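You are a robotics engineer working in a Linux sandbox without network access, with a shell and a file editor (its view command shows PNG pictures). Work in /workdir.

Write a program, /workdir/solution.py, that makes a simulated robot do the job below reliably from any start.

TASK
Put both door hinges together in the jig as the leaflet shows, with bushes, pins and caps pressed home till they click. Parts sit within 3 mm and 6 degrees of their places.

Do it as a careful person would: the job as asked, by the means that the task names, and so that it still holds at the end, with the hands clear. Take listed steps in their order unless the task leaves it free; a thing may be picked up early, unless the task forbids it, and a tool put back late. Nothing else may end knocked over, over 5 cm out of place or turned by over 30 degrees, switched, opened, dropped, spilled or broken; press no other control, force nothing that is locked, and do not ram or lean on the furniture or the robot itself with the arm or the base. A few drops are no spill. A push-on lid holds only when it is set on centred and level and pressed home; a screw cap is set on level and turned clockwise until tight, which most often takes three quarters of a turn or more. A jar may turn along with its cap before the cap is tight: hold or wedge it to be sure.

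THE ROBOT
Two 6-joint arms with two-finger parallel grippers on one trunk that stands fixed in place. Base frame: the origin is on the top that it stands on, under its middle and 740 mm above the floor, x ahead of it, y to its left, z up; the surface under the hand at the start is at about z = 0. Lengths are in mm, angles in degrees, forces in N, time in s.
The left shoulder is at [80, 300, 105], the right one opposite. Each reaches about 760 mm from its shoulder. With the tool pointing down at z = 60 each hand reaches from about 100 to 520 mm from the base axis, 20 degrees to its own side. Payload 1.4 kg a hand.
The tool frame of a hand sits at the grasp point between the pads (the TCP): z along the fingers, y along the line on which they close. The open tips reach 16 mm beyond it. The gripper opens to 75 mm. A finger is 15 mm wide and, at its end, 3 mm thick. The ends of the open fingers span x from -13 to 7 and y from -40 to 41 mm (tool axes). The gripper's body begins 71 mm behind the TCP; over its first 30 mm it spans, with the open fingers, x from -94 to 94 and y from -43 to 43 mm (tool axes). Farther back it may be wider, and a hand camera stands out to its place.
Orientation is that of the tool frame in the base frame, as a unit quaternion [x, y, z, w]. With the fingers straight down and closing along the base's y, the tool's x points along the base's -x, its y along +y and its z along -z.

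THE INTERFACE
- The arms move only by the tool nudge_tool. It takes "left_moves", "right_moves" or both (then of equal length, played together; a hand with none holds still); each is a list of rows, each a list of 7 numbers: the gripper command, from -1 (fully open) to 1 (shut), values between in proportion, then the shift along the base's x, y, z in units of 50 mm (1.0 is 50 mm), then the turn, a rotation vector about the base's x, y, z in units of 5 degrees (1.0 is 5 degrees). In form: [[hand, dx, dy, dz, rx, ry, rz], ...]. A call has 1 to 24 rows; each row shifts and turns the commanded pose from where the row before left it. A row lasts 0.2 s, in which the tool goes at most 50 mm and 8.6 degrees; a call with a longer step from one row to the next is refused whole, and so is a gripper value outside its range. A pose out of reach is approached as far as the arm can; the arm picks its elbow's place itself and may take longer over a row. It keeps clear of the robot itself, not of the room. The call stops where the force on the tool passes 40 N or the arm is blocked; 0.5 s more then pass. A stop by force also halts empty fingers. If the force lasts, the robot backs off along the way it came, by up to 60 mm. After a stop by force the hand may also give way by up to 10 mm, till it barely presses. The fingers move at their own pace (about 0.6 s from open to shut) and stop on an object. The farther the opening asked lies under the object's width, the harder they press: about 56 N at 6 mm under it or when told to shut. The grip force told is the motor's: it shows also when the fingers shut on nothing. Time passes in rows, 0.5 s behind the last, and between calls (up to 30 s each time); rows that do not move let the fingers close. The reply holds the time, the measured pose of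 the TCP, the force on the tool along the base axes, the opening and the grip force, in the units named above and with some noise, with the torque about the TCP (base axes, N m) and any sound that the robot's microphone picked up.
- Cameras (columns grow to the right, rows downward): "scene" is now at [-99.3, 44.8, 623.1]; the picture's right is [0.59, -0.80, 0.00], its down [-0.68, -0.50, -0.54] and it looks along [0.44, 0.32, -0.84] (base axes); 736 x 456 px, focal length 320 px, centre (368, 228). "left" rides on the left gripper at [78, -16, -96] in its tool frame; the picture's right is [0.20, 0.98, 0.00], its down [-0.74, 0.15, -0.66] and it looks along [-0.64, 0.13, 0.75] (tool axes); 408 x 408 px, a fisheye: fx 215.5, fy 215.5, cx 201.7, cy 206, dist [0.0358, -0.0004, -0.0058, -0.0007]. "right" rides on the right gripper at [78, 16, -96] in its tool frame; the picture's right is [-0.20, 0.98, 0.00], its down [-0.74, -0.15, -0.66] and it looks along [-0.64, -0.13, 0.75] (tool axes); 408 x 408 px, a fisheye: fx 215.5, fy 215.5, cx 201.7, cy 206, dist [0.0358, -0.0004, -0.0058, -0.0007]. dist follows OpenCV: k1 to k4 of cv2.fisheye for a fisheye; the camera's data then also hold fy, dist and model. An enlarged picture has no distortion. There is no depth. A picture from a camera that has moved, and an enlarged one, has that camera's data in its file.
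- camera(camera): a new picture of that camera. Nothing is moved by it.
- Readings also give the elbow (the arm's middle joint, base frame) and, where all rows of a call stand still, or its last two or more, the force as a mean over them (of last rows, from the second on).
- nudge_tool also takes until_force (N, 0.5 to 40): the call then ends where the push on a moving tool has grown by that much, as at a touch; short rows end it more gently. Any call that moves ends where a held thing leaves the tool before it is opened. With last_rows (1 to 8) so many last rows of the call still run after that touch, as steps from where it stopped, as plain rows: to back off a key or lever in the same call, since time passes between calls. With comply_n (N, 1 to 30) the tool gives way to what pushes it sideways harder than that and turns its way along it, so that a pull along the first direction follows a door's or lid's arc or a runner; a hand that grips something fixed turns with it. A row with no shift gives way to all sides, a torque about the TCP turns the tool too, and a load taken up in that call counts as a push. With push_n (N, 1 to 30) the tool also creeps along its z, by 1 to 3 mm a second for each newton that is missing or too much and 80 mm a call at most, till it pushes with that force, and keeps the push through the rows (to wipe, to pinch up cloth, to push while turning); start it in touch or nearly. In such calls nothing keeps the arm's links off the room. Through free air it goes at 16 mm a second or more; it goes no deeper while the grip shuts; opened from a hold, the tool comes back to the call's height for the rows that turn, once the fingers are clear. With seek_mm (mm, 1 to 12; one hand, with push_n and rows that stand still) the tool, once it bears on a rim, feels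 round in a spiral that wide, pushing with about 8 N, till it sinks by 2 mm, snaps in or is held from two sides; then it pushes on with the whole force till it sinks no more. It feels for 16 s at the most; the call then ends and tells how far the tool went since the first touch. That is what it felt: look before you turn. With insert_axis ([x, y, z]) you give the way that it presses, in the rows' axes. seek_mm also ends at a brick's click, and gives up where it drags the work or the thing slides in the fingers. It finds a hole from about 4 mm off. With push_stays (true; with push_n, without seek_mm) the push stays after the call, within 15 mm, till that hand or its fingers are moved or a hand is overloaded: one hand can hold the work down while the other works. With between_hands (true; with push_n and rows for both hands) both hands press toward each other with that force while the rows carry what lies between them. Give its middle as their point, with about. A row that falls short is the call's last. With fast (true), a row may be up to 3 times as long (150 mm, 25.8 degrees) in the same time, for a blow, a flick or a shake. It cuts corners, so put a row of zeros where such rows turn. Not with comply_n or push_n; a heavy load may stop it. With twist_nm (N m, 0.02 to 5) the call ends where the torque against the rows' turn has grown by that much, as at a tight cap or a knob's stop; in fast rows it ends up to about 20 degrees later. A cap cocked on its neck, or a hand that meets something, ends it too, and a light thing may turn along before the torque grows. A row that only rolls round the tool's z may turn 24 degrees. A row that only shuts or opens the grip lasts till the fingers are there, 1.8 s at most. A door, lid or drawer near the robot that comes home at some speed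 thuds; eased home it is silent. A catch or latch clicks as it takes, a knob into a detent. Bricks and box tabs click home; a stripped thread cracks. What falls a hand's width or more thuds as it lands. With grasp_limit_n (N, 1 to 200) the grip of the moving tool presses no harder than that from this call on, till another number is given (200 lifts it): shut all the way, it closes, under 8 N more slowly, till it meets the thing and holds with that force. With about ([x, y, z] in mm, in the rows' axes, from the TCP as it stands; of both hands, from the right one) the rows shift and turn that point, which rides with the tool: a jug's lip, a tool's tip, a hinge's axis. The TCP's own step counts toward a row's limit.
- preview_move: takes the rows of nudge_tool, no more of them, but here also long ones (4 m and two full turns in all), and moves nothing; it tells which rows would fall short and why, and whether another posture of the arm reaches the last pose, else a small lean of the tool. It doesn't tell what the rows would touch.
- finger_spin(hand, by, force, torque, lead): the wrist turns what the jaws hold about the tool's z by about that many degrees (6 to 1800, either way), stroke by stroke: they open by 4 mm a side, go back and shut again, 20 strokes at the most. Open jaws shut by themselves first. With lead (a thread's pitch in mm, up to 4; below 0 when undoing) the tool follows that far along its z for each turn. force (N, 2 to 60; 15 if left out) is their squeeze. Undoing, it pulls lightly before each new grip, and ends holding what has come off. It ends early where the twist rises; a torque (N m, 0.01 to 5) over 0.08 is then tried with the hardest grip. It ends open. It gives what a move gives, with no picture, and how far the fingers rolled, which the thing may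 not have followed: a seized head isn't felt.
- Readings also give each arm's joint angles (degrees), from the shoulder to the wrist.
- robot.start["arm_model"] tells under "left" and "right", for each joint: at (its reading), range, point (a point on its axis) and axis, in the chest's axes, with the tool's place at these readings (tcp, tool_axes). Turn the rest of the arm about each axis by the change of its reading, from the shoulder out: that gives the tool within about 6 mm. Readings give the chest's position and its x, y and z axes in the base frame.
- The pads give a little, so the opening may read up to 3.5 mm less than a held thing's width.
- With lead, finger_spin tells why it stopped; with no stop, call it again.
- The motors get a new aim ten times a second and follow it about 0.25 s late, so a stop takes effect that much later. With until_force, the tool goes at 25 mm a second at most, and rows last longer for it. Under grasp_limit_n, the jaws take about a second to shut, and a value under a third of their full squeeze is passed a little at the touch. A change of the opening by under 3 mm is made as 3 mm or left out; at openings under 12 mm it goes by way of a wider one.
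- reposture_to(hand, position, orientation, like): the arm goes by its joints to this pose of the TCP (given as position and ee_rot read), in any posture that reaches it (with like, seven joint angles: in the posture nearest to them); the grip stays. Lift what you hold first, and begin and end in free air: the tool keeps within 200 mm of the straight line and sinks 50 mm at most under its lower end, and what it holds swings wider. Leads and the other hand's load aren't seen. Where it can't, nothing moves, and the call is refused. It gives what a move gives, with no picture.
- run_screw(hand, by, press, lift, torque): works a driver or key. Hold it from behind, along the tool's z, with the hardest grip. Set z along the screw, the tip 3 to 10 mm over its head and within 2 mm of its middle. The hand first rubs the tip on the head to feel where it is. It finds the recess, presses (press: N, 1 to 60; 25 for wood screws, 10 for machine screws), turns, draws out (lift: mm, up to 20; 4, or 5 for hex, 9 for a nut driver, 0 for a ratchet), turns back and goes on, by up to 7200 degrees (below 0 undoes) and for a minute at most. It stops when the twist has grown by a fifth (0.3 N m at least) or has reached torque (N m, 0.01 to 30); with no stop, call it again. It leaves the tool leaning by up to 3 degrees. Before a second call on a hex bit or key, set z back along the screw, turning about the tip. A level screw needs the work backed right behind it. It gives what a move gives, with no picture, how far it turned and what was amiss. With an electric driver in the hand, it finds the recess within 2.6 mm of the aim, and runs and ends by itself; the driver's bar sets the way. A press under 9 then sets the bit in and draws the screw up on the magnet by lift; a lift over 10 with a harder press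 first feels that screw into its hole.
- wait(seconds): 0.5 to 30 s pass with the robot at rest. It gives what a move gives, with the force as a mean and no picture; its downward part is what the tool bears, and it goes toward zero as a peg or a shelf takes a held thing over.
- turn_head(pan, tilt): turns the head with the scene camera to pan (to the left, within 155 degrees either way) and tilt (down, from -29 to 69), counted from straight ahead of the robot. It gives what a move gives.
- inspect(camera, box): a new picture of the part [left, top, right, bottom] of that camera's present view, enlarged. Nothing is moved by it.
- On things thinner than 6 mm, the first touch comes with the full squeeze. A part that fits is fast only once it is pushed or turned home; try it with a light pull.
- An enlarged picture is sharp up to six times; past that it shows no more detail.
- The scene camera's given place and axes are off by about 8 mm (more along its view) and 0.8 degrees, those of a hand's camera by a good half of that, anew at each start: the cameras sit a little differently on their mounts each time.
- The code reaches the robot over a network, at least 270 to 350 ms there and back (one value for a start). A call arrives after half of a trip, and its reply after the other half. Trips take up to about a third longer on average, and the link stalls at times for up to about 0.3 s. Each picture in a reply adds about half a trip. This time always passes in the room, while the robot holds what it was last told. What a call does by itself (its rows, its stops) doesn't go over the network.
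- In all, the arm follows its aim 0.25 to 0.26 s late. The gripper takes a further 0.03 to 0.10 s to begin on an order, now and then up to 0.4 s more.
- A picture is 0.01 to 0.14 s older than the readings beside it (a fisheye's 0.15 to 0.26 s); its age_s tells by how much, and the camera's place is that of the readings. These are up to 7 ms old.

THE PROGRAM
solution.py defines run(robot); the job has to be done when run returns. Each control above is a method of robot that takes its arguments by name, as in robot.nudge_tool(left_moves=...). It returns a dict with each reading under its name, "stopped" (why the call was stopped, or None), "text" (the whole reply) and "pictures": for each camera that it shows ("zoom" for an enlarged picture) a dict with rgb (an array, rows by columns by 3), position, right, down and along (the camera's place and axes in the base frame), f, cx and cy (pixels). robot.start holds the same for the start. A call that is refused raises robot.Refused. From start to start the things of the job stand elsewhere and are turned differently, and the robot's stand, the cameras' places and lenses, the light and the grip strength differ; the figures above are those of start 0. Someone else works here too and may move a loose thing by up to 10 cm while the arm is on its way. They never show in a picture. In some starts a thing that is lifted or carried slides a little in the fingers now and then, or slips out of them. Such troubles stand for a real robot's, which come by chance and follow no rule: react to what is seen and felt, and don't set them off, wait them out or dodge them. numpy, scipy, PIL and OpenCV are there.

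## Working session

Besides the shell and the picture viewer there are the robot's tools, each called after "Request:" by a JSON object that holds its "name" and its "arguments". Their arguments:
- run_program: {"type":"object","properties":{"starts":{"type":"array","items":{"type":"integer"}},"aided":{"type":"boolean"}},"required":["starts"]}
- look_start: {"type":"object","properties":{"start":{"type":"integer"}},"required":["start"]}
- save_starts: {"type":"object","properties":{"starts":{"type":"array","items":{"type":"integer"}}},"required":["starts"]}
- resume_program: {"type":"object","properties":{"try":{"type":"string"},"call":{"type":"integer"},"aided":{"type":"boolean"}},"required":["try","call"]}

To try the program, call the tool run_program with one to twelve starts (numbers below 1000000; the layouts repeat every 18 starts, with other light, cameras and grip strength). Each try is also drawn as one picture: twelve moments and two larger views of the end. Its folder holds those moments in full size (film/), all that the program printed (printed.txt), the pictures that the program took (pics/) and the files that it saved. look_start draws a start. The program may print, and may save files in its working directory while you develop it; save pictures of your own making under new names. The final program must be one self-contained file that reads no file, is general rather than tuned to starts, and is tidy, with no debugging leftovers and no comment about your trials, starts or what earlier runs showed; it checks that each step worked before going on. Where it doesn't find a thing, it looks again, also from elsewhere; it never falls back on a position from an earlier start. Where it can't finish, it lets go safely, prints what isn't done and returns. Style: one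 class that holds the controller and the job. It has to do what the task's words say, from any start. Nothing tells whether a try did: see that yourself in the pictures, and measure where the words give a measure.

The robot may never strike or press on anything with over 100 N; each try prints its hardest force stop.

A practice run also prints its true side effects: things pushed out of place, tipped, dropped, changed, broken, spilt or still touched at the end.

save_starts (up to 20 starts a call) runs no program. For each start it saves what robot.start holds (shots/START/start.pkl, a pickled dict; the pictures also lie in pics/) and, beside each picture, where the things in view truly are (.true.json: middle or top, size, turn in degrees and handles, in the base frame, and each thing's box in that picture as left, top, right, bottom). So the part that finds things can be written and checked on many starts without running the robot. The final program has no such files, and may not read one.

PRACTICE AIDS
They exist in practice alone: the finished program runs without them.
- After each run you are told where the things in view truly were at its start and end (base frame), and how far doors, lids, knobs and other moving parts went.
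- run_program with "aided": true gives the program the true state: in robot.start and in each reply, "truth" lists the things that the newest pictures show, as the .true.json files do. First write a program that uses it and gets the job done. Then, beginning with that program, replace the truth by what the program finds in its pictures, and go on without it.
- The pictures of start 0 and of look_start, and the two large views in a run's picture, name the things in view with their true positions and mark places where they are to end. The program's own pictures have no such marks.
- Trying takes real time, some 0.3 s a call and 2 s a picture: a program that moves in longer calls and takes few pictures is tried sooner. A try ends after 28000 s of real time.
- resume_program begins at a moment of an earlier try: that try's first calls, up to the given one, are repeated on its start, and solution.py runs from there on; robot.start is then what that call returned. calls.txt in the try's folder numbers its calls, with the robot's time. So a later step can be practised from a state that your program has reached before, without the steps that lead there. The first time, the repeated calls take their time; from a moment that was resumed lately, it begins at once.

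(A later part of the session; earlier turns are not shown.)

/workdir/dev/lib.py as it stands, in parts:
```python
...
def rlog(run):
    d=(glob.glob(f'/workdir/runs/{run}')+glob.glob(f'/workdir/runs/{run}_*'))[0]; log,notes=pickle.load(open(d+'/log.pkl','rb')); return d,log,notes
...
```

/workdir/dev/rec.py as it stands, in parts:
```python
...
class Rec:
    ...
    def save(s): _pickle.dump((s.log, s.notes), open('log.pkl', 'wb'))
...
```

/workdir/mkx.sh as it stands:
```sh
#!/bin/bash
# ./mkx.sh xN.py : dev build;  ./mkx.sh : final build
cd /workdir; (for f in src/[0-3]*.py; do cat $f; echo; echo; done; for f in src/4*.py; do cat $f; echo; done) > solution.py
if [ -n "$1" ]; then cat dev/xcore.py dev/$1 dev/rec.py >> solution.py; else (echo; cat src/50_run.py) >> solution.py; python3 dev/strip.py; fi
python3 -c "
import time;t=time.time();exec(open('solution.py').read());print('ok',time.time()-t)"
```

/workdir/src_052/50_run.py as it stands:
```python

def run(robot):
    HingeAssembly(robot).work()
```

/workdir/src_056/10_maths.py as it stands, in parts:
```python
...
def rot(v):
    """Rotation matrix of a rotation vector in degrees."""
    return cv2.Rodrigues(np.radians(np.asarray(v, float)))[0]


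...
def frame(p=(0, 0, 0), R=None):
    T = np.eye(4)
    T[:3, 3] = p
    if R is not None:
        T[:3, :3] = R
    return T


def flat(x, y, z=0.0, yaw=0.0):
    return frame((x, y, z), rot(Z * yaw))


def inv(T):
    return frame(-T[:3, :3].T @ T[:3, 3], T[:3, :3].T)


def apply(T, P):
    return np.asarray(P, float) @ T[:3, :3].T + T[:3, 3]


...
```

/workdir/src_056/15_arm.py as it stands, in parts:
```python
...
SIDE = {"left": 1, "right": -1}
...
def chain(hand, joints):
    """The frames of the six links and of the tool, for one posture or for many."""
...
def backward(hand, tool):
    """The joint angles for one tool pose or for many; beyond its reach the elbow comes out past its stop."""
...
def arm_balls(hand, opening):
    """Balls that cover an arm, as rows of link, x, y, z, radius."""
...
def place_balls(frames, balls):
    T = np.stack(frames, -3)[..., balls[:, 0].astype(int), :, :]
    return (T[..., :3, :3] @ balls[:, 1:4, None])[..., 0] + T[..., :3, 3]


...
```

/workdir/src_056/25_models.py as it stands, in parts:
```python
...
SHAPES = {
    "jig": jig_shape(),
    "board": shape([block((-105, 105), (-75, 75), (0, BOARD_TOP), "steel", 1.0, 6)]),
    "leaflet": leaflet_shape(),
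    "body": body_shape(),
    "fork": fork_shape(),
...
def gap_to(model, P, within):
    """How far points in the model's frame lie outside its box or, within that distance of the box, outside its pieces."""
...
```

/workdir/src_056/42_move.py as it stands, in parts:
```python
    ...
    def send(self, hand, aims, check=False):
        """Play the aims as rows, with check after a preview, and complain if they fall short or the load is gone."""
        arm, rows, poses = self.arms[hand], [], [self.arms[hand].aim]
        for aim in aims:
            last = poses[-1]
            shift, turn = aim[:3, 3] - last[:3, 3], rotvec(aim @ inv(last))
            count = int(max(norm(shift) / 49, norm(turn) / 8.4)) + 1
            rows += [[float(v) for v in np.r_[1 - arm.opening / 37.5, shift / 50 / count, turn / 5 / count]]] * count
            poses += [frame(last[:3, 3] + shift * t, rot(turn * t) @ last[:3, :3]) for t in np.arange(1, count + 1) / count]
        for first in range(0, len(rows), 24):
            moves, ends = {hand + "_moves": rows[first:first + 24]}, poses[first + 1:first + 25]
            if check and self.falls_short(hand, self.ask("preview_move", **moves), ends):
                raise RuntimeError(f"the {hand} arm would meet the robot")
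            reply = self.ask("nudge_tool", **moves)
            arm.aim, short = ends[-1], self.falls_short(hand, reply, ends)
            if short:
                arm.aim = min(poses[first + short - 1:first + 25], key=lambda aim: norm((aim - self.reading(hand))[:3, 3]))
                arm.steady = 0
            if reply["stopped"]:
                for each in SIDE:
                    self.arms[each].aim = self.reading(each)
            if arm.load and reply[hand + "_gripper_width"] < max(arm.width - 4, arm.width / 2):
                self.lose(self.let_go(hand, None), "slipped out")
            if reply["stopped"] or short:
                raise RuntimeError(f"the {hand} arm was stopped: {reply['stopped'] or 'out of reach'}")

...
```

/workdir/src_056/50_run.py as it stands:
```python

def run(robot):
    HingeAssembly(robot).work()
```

View /workdir/view/a.png

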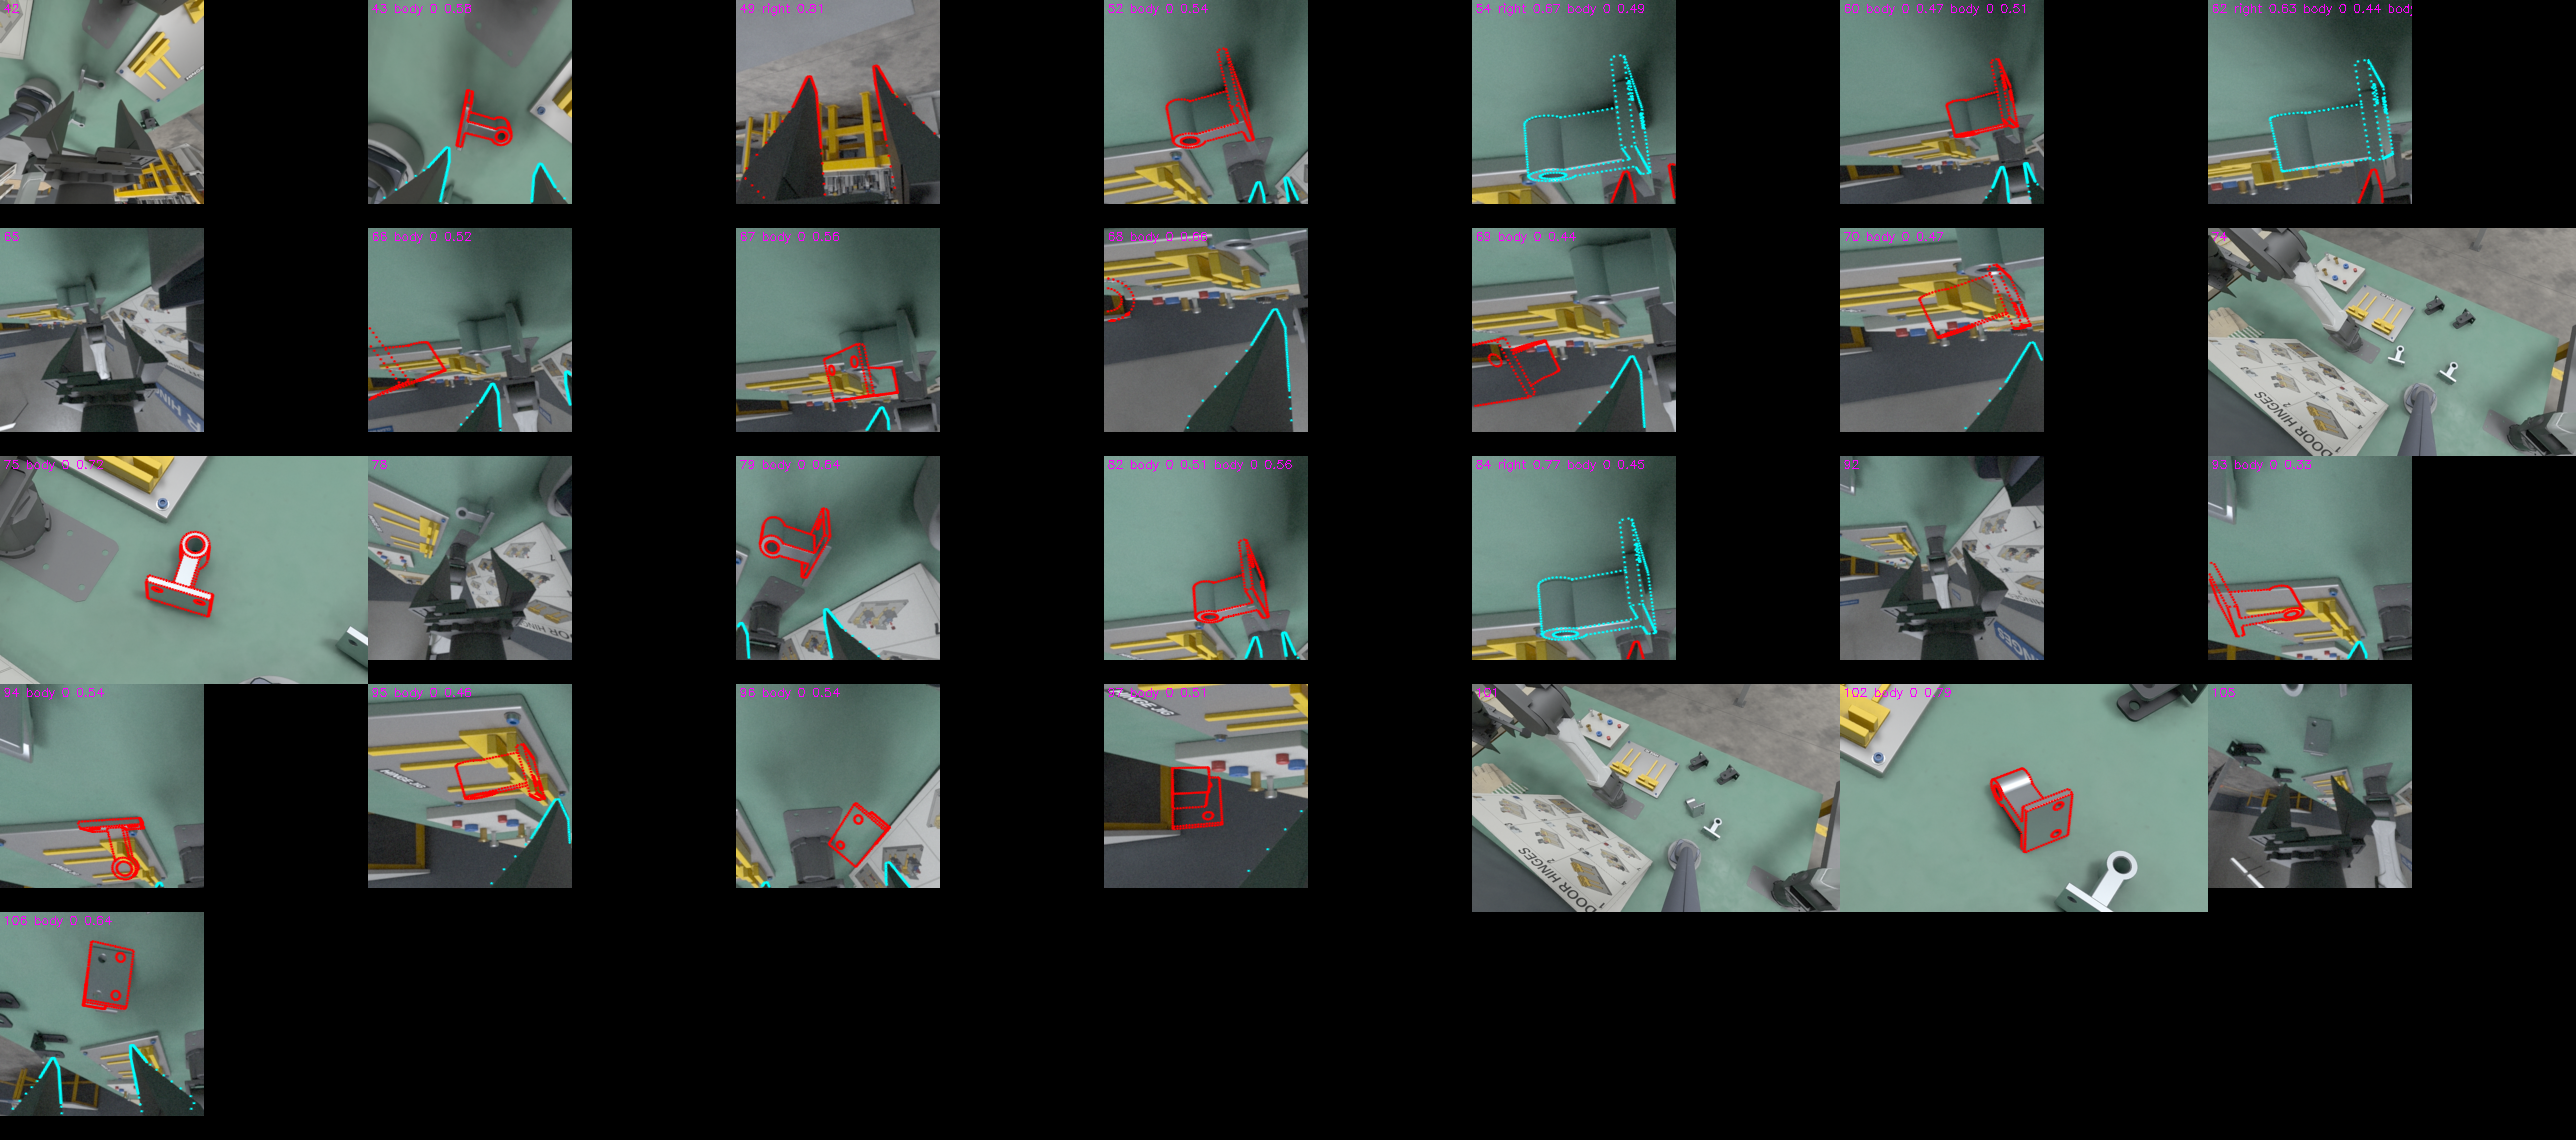

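```bash
cd /workdir; cat dev/lib.py | head -40; sed -n '/def room/,/def costs/p' src/43_plan.py src/42_move.py | head -60; sed -n 35,42p src/25_models.py; grep -n "see leaflet" runs/058_start100/log.txt
```

```text
import glob,json,sys,pickle,time
for _f in sorted(glob.glob('/workdir/src/[0-3]*.py')): exec(compile(open(_f).read(),_f,'exec'))
np.set_printoptions(precision=2,suppress=True,linewidth=170)
def load(path):
    path=path[:-4] if path.endswith('.png') else path
    d=json.load(open(path+'.json')); d['rgb']=cv2.imread(path+'.png')[:,:,::-1].copy()
    return mkview(d)
def mkview(picture):
    u, _, v = np.linalg.svd(np.array([picture["right"], picture["down"], picture["along"]], float).T)
    rgb = cv2.GaussianBlur(np.asarray(picture["rgb"], np.float32), (0, 0), 0.8)
    V=view_of(rgb,float(picture['f']),np.array([picture["cx"], picture["cy"]], float) - 0.5,np.full(rgb.shape[:2],1e6,np.float32)); V.pose=frame(picture["position"], u @ v); return V
def zooms(run): return sorted(glob.glob(f'/workdir/runs/{run}_*/pics/*zoom.png'))
def overlay(view,items,sc=1,gamma=.7):
    im=cv2.resize((255*(view.rgb[:,:,::-1]/255.)**gamma).astype(np.uint8),None,fx=sc,fy=sc,interpolation=cv2.INTER_CUBIC)
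    for k,(m,T) in enumerate(items):
        l=outline(view,m,T,[x for j,x in enumerate(items) if j!=k])
        for (u,v),a in zip((l.uv+.5)*sc-.5,l.alone):
            cv2.circle(im,(int(u*16),int(v*16)),10,[(255,0,255) if a else (0,0,255),(255,255,0),(0,255,0),(0,255,255),(255,128,0)][k%5],-1,cv2.LINE_AA,4)
    return im
def sheet(ims,out,cols=4):
    H=max(i.shape[0] for i in ims);W=max(i.shape[1] for i in ims)
    M=np.zeros(((len(ims)+cols-1)//cols*H,cols*W,3),np.uint8)
    for k,i in enumerate(ims): M[k//cols*H:k//cols*H+i.shape[0],k%cols*W:k%cols*W+i.shape[1]]=i
    cv2.imwrite('/workdir/'+out,M)
def shapefit(views,make,par,free,poses,rounds=(4,3,3,2,2),others=None,sig=(30,30,30,10,10,10),priors=None,shared=False,each=False):
    """joint fit of shape numbers and poses; model derivative by nearest outline point"""
    from scipy.spatial import cKDTree
    par=dict(par); poses=list(poses); others=others or [()]*len(views); priors=priors or list(poses)
    for reach in rounds:
        nf=len(free); Js=[];rs=[]
        for n,(v,o) in enumerate(zip(views,others)):
            if each: m=make(par,n); ms=[make({**par,k:par[k]+.05},n) for k in free]
            elif n==0: m=make(par); ms=[make({**par,k:par[k]+.05}) for k in free]
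            poses[n]=refine(v,m,poses[n],priors[n],sig,o,(reach,)).pose if not shared else poses[n]
            T=poses[n]; l=outline(v,m,T,o); off,st=edge_peaks(v,l,reach); vote=st*np.exp(-.5*(off/(.45*reach))**2)
            e=(vote*off).sum(1)/(vote.sum(1)+1e-9); w=np.sqrt(vote.max(1)*l.weight)
            J=np.zeros((len(e),nf+6*len(views)))
            for j,mm in enumerate(ms):
                l2=outline(v,mm,T,o); d,i=cKDTree(np.c_[l2.P,l2.normal*3]).query(np.c_[l.P,l.normal*3])
                J[:,j]=np.where(d<.4,((l2.uv[i]-l.uv)*l.normal).sum(1)/.05,0)
    def room(self, hand, postures, opening, other=None, skip=None):
        """For each true posture: the room to the robot itself, the room to the things, and the height of the lowest point.

        other is the posture of the other arm, at rest if left out. With skip, that thing and the load don't count."""
        arm, far = self.arms[hand], OTHER[hand]
        read = postures - self.joint_errors(hand, arm.joints)
        own = np.minimum(own_room(hand, read, opening) - 5, own_room(hand, postures, opening) + 2)
        bars = [less * np.exp(-(norm((postures - barred) * JOINT_WEIGHT) / wide) ** 2) for barred, less, wide in arm.barred]
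        own -= np.max(bars + [0 * own], axis=0)
        own = np.minimum(own, 4 * (joint_room(hand, read) - 1.5))
        frames, balls, far_balls = chain(hand, postures), arm_balls(hand, opening), arm_balls(far, 75)
        P = place_balls(frames, balls)
        between = cdist(P.reshape(-1, 3), place_balls(chain(far, self.arms[far].rest if other is None else other), far_balls))
        own = np.minimum(own, ((between - far_balls[:, 4]).min(1).reshape(len(P), -1) - balls[:, 4]).min(1) - 20)
        own = np.minimum(own, (P @ self.wall[:3] + self.wall[3] - balls[:, 4]).min(1) - 15)
        big = balls[(balls[:, 0] > 1) & ((balls[:, 0] < 6) | (balls[:, 3] < -50))]
        balls = [finger_tips(opening), big + [0, 0, 0, 0, 5]]
        load = self.riders(hand)
        if load and not skip:
            points = np.vstack([apply(self.pose(name, hand), self.model(name).dots[::3]) for name in load])
            balls.append(np.c_[np.full(len(points), 6), points, np.zeros(len(points))])
            P = place_balls(frames, balls[-1])
            gaps = [rod_distance(P, a, b) - r for a, b, r in MAST] + [foot_gap(P), norm(P - frames[1][:, None, :3, 3]) - 42]
            own = np.minimum(own, np.min(gaps, axis=(0, 2)) - 4)
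        balls = np.vstack(balls)
        P, radius, tools = place_balls(frames, balls), balls[:, 4], frames[-1]
        height = (P[..., 2] - radius).min(1)
        things = height.copy()
        for name in set(self.things()) - {skip, *load}:
            model, at = self.model(name), self.pose(name)
            matters, within, berth = (600, 75, 12) if name == "leaflet" else (150, 45, 0)
            k = np.flatnonzero(gap_to(model, apply(inv(at), tools[:, :3, 3]), 0) < matters)
            if len(k):
                gap = (gap_to(model, apply(inv(at), P[k]), within) - radius).min(1) - berth
                dots = apply(at, model.dots)
                dots = dots[(dots[:, 2] > height[k].min() - 12) & (cdist(dots, tools[k, :3, 3]).min(1) < 100)]
                if len(dots):
                    local = np.float32(dots - tools[k, None, :3, 3]) @ np.float32(tools[k, :3, :3])
                    gap = np.minimum(gap, finger_gap(local, opening).min(1))
                things[k] = np.minimum(things[k], gap)
        return np.c_[own, things, height]

    def path(self, hand, goal):
        """Postures through which the arm gets to the goal posture, above the parts and clear of all. A load is kept low."""
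        start, other = self.true_joints(hand), self.true_joints(OTHER[hand])
        opening = max(self.arms[hand].opening, self.state[hand + "_gripper_width"])
        ends = forward(hand, np.array([start, goal]))

        def spare(postures):
            return self.room(hand, postures, opening, other) - (0, 10, FLOOR)

        at_ends = spare(np.array([start, goal])).clip(None, 0) - 1
        if at_ends[1, 0] < -8 or at_ends[1, 1] < -13:
            raise RuntimeError(f"the {hand} arm has no room there")

        def free(a, b):
            postures = a + (b - a) * np.linspace(0, 1, int(np.abs(b - a).max() / 2.5) + 2)[:, None]
            away = norm(forward(hand, postures)[:, None, :2, 3] - ends[:, :2, 3])[..., None]
            return (spare(postures) > (at_ends + away * (0.1, 0.1, 0.5) - (0, 0, 3)).min(1).clip(None, 0)).all()

def leaflet_shape():
    """The sheet alone gives the outline; the prop behind it only takes up room."""
    sheet = [(x, y, z) for x in (-210, 210) for y, z in ((-96, 0), (-95, 0), (38, 265))]
    prop = [(x, y, z) for x in (-210, 210) for y, z in ((-90, 0), (96, 0), (38, 255))]
    model = shape([solid(sheet, "paper", 0, 8)])
    model.solids.append(solid(prop, "steel"))
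    model.high[1] = 96
    return model
2:   #3 see leaflet   found 0.83 n 216 holes 0.33 surprise -1.0 [416.74   8.7   16.33]
```

```bash
cd /workdir/dev; cat > t40.py <<'E'
from lib import *
import zlib
run=sys.argv[1]; lx,ly,lyaw=map(float,sys.argv[2:5])
d,log,notes=rlog(run)
M=SHAPES['leaflet']; T=flat(lx,ly,0,lyaw)
st=[n for n in notes if n[1]=='state']
last={}
out=[]
for i,(n,k,r) in enumerate(log):
    if 'refused' in r: continue
    for hand in SIDE:
        if hand+'_position' not in r: continue
        cur=frame(r[hand+'_position'],Rotation.from_quat(r[hand+'_ee_rot']).as_matrix())
        if n=='nudge_tool' and hand+'_moves' in k and hand in last:
            p=last[hand].copy(); ps=[]
            for row in k[hand+'_moves']:
                p=frame(p[:3,3]+50*np.array(row[1:4]),rot(5*np.array(row[4:]))@p[:3,:3]); ps.append(p)
            q=backward(hand,np.array(ps+[cur])); b=arm_balls(hand,r[hand+'_gripper_width'])
            P=place_balls(chain(hand,q),b); g=gap_to(M,apply(inv(T),P),200)-b[:,4]
            j=np.unravel_index(np.nanargmin(g),g.shape); out.append((g[j],i,hand,int(b[j[1],0]),b[j[1],1:].round(),P[j].round(),j[0],len(q)))
        last[hand]=cur
for o in sorted(out,key=lambda o:o[0])[:8]: print(*o)
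E
python3 t40.py 058_start100 420 4 -47; grep -n "def rlog" -A6 lib.py | head -12
```

```text
34.234345366027156 90 right 6 [  86.   20. -112.   15.] [ 446. -185.   83.] 1 2
34.38966172244818 93 right 6 [  1.  23. -65.  15.] [ 539. -240.  140.] 1 14
36.33746071259546 91 right 6 [  1.  20. -65.  15.] [ 515. -233.  121.] 0 4
36.388430898622346 176 right 6 [  86.   20. -112.   15.] [ 396. -161.   46.] 0 2
36.65822709598805 174 right 6 [  86.   20. -112.   15.] [ 390. -158.   42.] 3 5
36.73296292828536 88 right 6 [  1.  16. -65.  15.] [ 511. -238.  111.] 3 5
37.48454503280516 89 right 6 [  86.   20. -112.   15.] [ 440. -185.   80.] 1 2
37.522916045505355 175 right 6 [  86.   20. -112.   15.] [ 391. -160.   43.] 1 2
56:def rlog(run):
57-    d=(glob.glob(f'/workdir/runs/{run}')+glob.glob(f'/workdir/runs/{run}_*'))[0]; log,notes=pickle.load(open(d+'/log.pkl','rb')); return d,log,notes
58-def tool_of(r,h): return frame(r[h+'_position'],Rotation.from_quat(r[h+'_ee_rot']).as_matrix())
59-def angles(r,h):
60-    q=r[h+'_joint angles']; s=SIDE[h]; return np.array([-s*q[0],q[1],q[3]-90,q[4],s*(q[5]-90),-s*q[6]])
61-def jac(h,q):
62-    F=chain(h,q); p=F[-1][:3,3]; A=[T[:3,ax] for T,(o,ax) in zip(F,LINKS)]
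```

```bash
cd /workdir; awk '/^#51 pick/,/^#194 DONE/' runs/058_start100/log.txt | grep -E "surprise -1|!!|pick|gripped|deliver" | cut -c1-110 | head -30; python3 - <<'E'
from PIL import Image
import glob
fs=sorted(glob.glob('runs/058_start100/film/*'))
print([f.split('/')[-1] for f in fs])
ims=[Image.open(f).convert('RGB').resize((552,342)) for f in fs[:6]]
o=Image.new('RGB',(552*3,342*2))
for k,i in enumerate(ims): o.paste(i,((k%3)*552,(k//3)*342))
o.save('view/a.png')
E
```

```text
#51 pick body 1 right 21.3841200164644 6.1 [ 23.49  -0.   178.46]
#61 gripped 6.7 [-0.36  0.1   1.53  0.03  0.08 -0.06]
#64 deliver body 1
#66 !! body 1 the body 1 slipped out
   #70 see body 1    found 0.80 n 278 holes 0.76 surprise -1.0 [133.36   6.81  32.14]
#70 pick body 1 right 1503.6257745597327 6.1 [  -0. -140.   -0.]
#79 gripped 6.7 [ 0.32  0.05  0.34 -0.45  0.36  0.03]
#82 deliver body 1
#91 pick body 1 right 115.19902344124046 6.1 [  -0. -110.   -0.]
#98 gripped 6.7 [-0.65  0.52  0.01 -0.07  0.12 -0.16]
#101 deliver body 1
#103 !! body 1 the body 1 slipped out
   #107 see body 1    found 0.86 n 277 holes 0.78 surprise -1.0 [ 391.04 -320.75   30.96]
#107 pick body 1 right 1536.6559372342733 6.1 [169.14  -0.    61.56]
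#118 gripped 6.8 [ 0.23  0.54  0.36 -0.16  0.04  0.03]
#121 deliver body 1
#128 pick body 1 right 1494.0609009830105 6.1 [169.14  -0.    61.56]
#136 gripped 6.7 [-0.86 -0.3   0.02  0.05  0.08 -0.12]
#139 deliver body 1
#146 pick body 1 right 68.07230400607949 6.1 [ 0. 90.  0.]
#158 gripped 6.7 [-0.57  0.13 -0.04  0.1   0.02 -0.01]
#161 deliver body 1
#168 pick body 1 right 22.63750417134825 6.1 [ 0. 25.  0.]
#177 gripped 6.7 [-0.47 -0.12  0.29 -0.05  0.    0.16]
#180 deliver body 1
['00_0s.png', '01_41s.png', '02_76s.png', '03_113s.png', '04_162s.png', '05_236s.png', '06_329s.png', '07_462s.png', '08_651s.png', '09_765s.png', '10_900s.png', '11_1021s.png']
```

View /workdir/view/a.png

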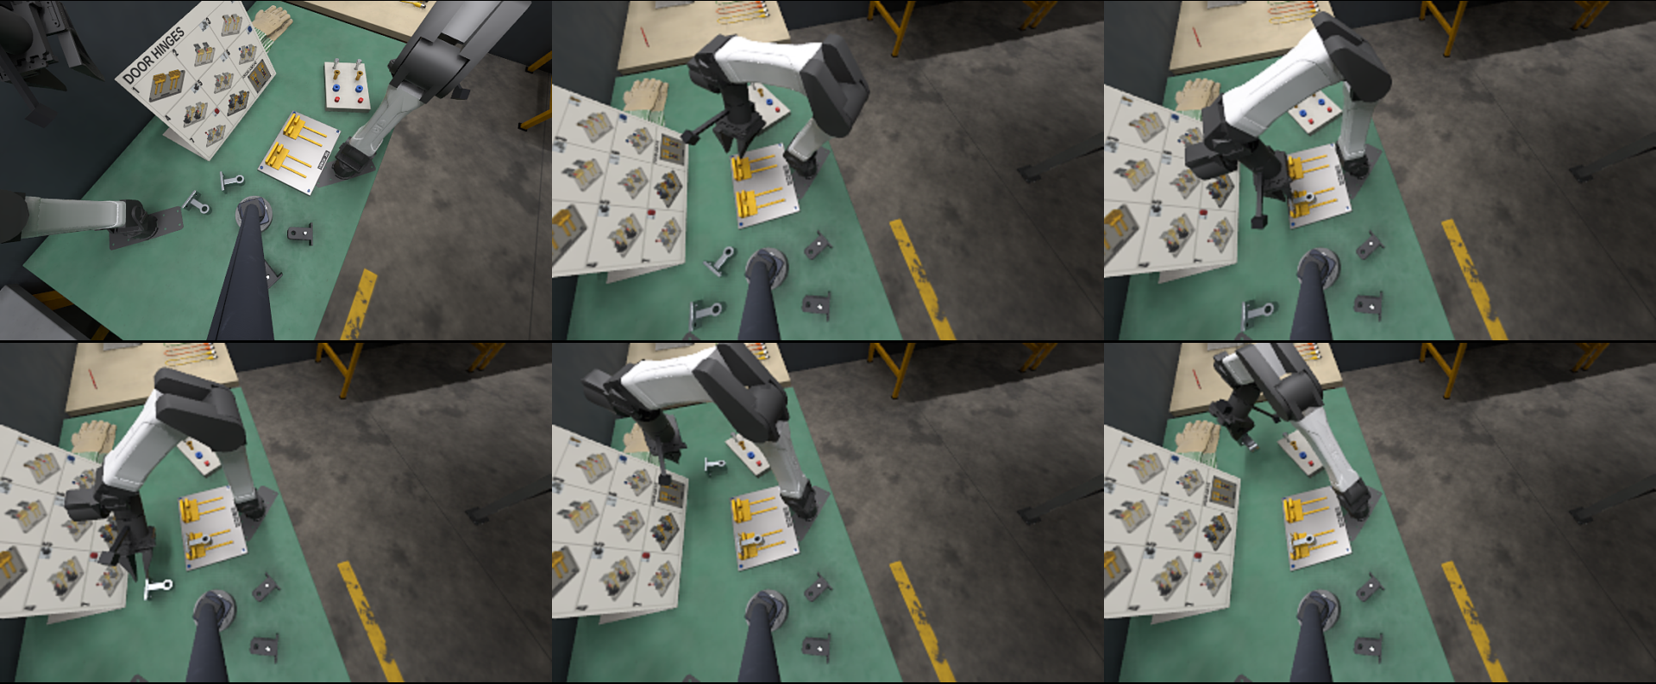

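```bash
cd /workdir; python3 - <<'E'
import cv2,glob,numpy as np
fs=sorted(glob.glob('runs/058_start100/film/*'))[1:]
ims=[cv2.imread(f,0).astype(np.float32) for f in fs]
print(ims[0].shape)
for f,i in zip(fs,ims):
    a=ims[0][150:340,0:70]; b=i[150:340,0:70]
    print(f[-12:],np.round(cv2.phaseCorrelate(a.copy(),b.copy())[0],2),np.abs(a-b).mean().round(1))
E
grep -nE "^(6[0-9]|7[0-9]|8[0-9]|9[0-9]|10[0-9]) " runs/058_start100/calls.txt | awk -F: '{printf "%s; ",$2}' | sed 's/nudge_tool/n/g;s/inspect/i/g;s/preview_move/p/g'
```

```text
(400, 640)
m/01_41s.png [0. 0.] 0.0
m/02_76s.png [-0.    0.01] 0.4
/03_113s.png [-1.07 -0.54] 18.1
/04_162s.png [-1.04 -0.57] 18.0
/05_236s.png [-0.99 -0.55] 17.9
/06_329s.png [-1.03 -0.52] 18.0
/07_462s.png [-1.01 -0.56] 18.0
/08_651s.png [-1.01 -0.52] 18.0
/09_765s.png [-1.03 -0.54] 18.1
/10_900s.png [-1.   -0.52] 18.0
11_1021s.png [-0.74 -0.47] 19.3
60 90.2 s n; 61 91.4 s n; 62 93.0 s n; 63 95.1 s n; 64 95.4 s i; 65 96.8 s p; 66 99.2 s n; 67 100.2 s n; 68 101.7 s n; 69 102.0 s i; 70 102.5 s i; 71 107.0 s p; 72 112.7 s n; 73 112.9 s p; 74 114.1 s n; 75 114.5 s i; 76 116.8 s n; 77 117.1 s i; 78 119.6 s n; 79 120.8 s n; 80 122.4 s n; 81 124.7 s n; 82 125.0 s i; 83 127.8 s p; 84 133.4 s n; 85 133.8 s p; 86 134.8 s n; 87 136.4 s n; 88 138.0 s n; 89 139.0 s n; 90 140.2 s n; 91 141.6 s n; 92 143.3 s p; 93 146.7 s n; 94 147.1 s i; 95 149.1 s n; 96 149.5 s i; 97 151.8 s n; 98 152.9 s n; 99 154.6 s n; 100 156.6 s n; 101 156.9 s i; 102 159.1 s p; 103 162.4 s n; 104 163.5 s n; 105 164.9 s n; 106 165.2 s i; 107 165.8 s i; 108 179.3 s p; 109 184.9 s n; 
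```

```bash
cd /workdir/dev; sed -i 's/^for o in sorted.*/for o in [o for o in out if 50<o[1]<76]: print(round(o[0]),*o[1:])/' t40.py; python3 t40.py 058_start100 420 4 -47; python3 - <<'E'
from lib import *
d,log,notes=rlog('058_start100')
for i in (63,66,67,68): r=log[i][2]; print(i,log[i][0],len(log[i][1].get('right_moves',[])),r.get('right_position'),r.get('stopped'),r.get('heard'),[l for l in r['text'].split('\n') if 'hear' in l or 'sound' in l or 'left the' in l][:2])
E
```

```text
71 53 right 6 [-79. -25. -73.  21.] [143. 156. 197.] 20 25
81 55 right 6 [ -7. -33. -86.  15.] [134. 154. 187.] 1 4
86 57 right 6 [ -7. -33. -86.  15.] [129. 157. 173.] 0 4
87 59 right 6 [ -7. -33. -86.  15.] [131. 160. 136.] 3 5
86 60 right 6 [ -7. -33. -86.  15.] [132. 161. 137.] 0 2
88 61 right 6 [ -7. -33. -86.  15.] [130. 161. 135.] 0 2
88 62 right 6 [ -7. -33. -86.  15.] [130. 161. 154.] 4 5
87 63 right 6 [ -7. -33. -86.  15.] [130. 159. 205.] 6 7
63 66 right 6 [ 0. -1. 12.  7.] [174.  99. 119.] 2 18
71 67 right 6 [ 0. -1. 12.  7.] [238.  27. 130.] 0 2
39 68 right 6 [  0. -38.  12.   7.] [270.  47. 132.] 0 2
60 72 right 6 [-79. -25. -73.  21.] [273.  30. 193.] 8 25
80 74 right 6 [-79.  25. -73.  21.] [267. -53. 116.] 0 3
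63 nudge_tool 6 [93.2, 155.4, 120.8] None None []
66 nudge_tool 17 [238.5, 23.3, 142.1] stopped in row 6 (right hand): the held thing left the tool; the commanded pose is now the measured one None ['stopped in row 6 (right hand): the held thing left the tool; the commanded pose is now the measured one']
67 nudge_tool 1 [238.5, 23.3, 142.2] None None []
68 nudge_tool 1 [238.0, 22.4, 142.4] None None []
```

```bash
cd /workdir; ./mkx.sh; wc solution.py; awk 'length>128' solution.py | wc -l; grep -n -i -E "DEV|debug|truth|trail|trial|open\(|start [0-9]|print\(" solution.py | cut -c1-140; diff dev/final_054.py solution.py; cp solution.py dev/final_059.py; md5sum solution.py
```

```text
ok 0.7127089500427246
  2099  15058 115957 solution.py
0
99:FRICTION = np.array([0.23, 0.48, 0.55, 0.38, 0.40, 0.36])  # degrees by which a moving joint trails its aim
100:PLAY = np.array([0.16, 0.04, 0.02, 0.05, 0.08, 0.03])  # degrees by which a link trails its motor
2095:        print("\n".join(f"Not done: {name}: {why}" for name, why in self.undone.items()) or "Both hinges are put together.")
1206c1206
<         """Pictures in which to search: from the working hand, from the head, and then from the hands moved about."""
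---
>         """Pictures to search: from the working hand, from the head with that arm out of the way, and from hands moved about."""
1209a1210,1211
>             with suppress(RuntimeError):
>                 self.park(self.active)
2057,2068c2059,2077
<     def review(self):
<         """Look once more at each finished hinge, and note the parts that have left their places."""
<         for station in (0, 1):
<             if f"cap {station}" not in self.undone:
<                 for view in self.hand_views(self.middle(f"fork {station}"), 1):
<                     view = self.picture(view.source, np.vstack([self.bounds(f"{kind} {station}", 10) for kind in STEPS]))
<                     self.observe(view, "jig")
<                     for name in (f"{kind} {station}" for kind in ("body", "fork", "roller", "cap")):
<                         found = self.observe(view, name, (3, 3, 1, 1, 1, 4 * (kind_of(name) not in ROUND)))
<                         shift, angle = self.off_seat(name)
<                         if not found or max(norm(shift[:2]), abs(shift[2])) > 3 or angle > 6:
<                             self.undone[name] = "it isn't seen in its place at the end"
---
>     def is_in_place(self, view, name):
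>         """Whether the part is seen in the picture, within 3 mm and 6 degrees of its seat."""
>         found = self.observe(view, name, (3, 3, 1, 1, 1, 4 * (kind_of(name) not in ROUND)))
>         shift, angle = self.off_seat(name)
>         return found and max(norm(shift[:2]), abs(shift[2])) <= 3 and angle <= 6
> 
>     def review(self, station):
>         """Look at a finished hinge, from up to four places, and note the parts that aren't seen where they belong."""
>         names = [f"{kind} {station}" for kind in ("body", "fork", "roller", "cap")]
>         box = np.vstack([self.bounds(name, 10) for name in names])
>         body = self.middle(names[0])
>         for place in [self.middle(names[1])] + [body + 30 * rot(Z * turn) @ X for turn in (0, 120, 240)]:
>             for view in self.hand_views(place, 1):
>                 close = self.picture(view.source, box)
>                 self.observe(close, "jig")
>                 names = [name for name in names if not self.is_in_place(close, name)]
>             if not names:
>                 return
>         self.undone.update(dict.fromkeys(names, "it isn't seen in its place at the end"))
2077c2086,2088
<             self.review()
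---
>             for station in (0, 1):
>                 if f"cap {station}" not in self.undone:
>                     self.review(station)
749a6fa1f269dfdda629fd1bf16359e2  solution.py
```

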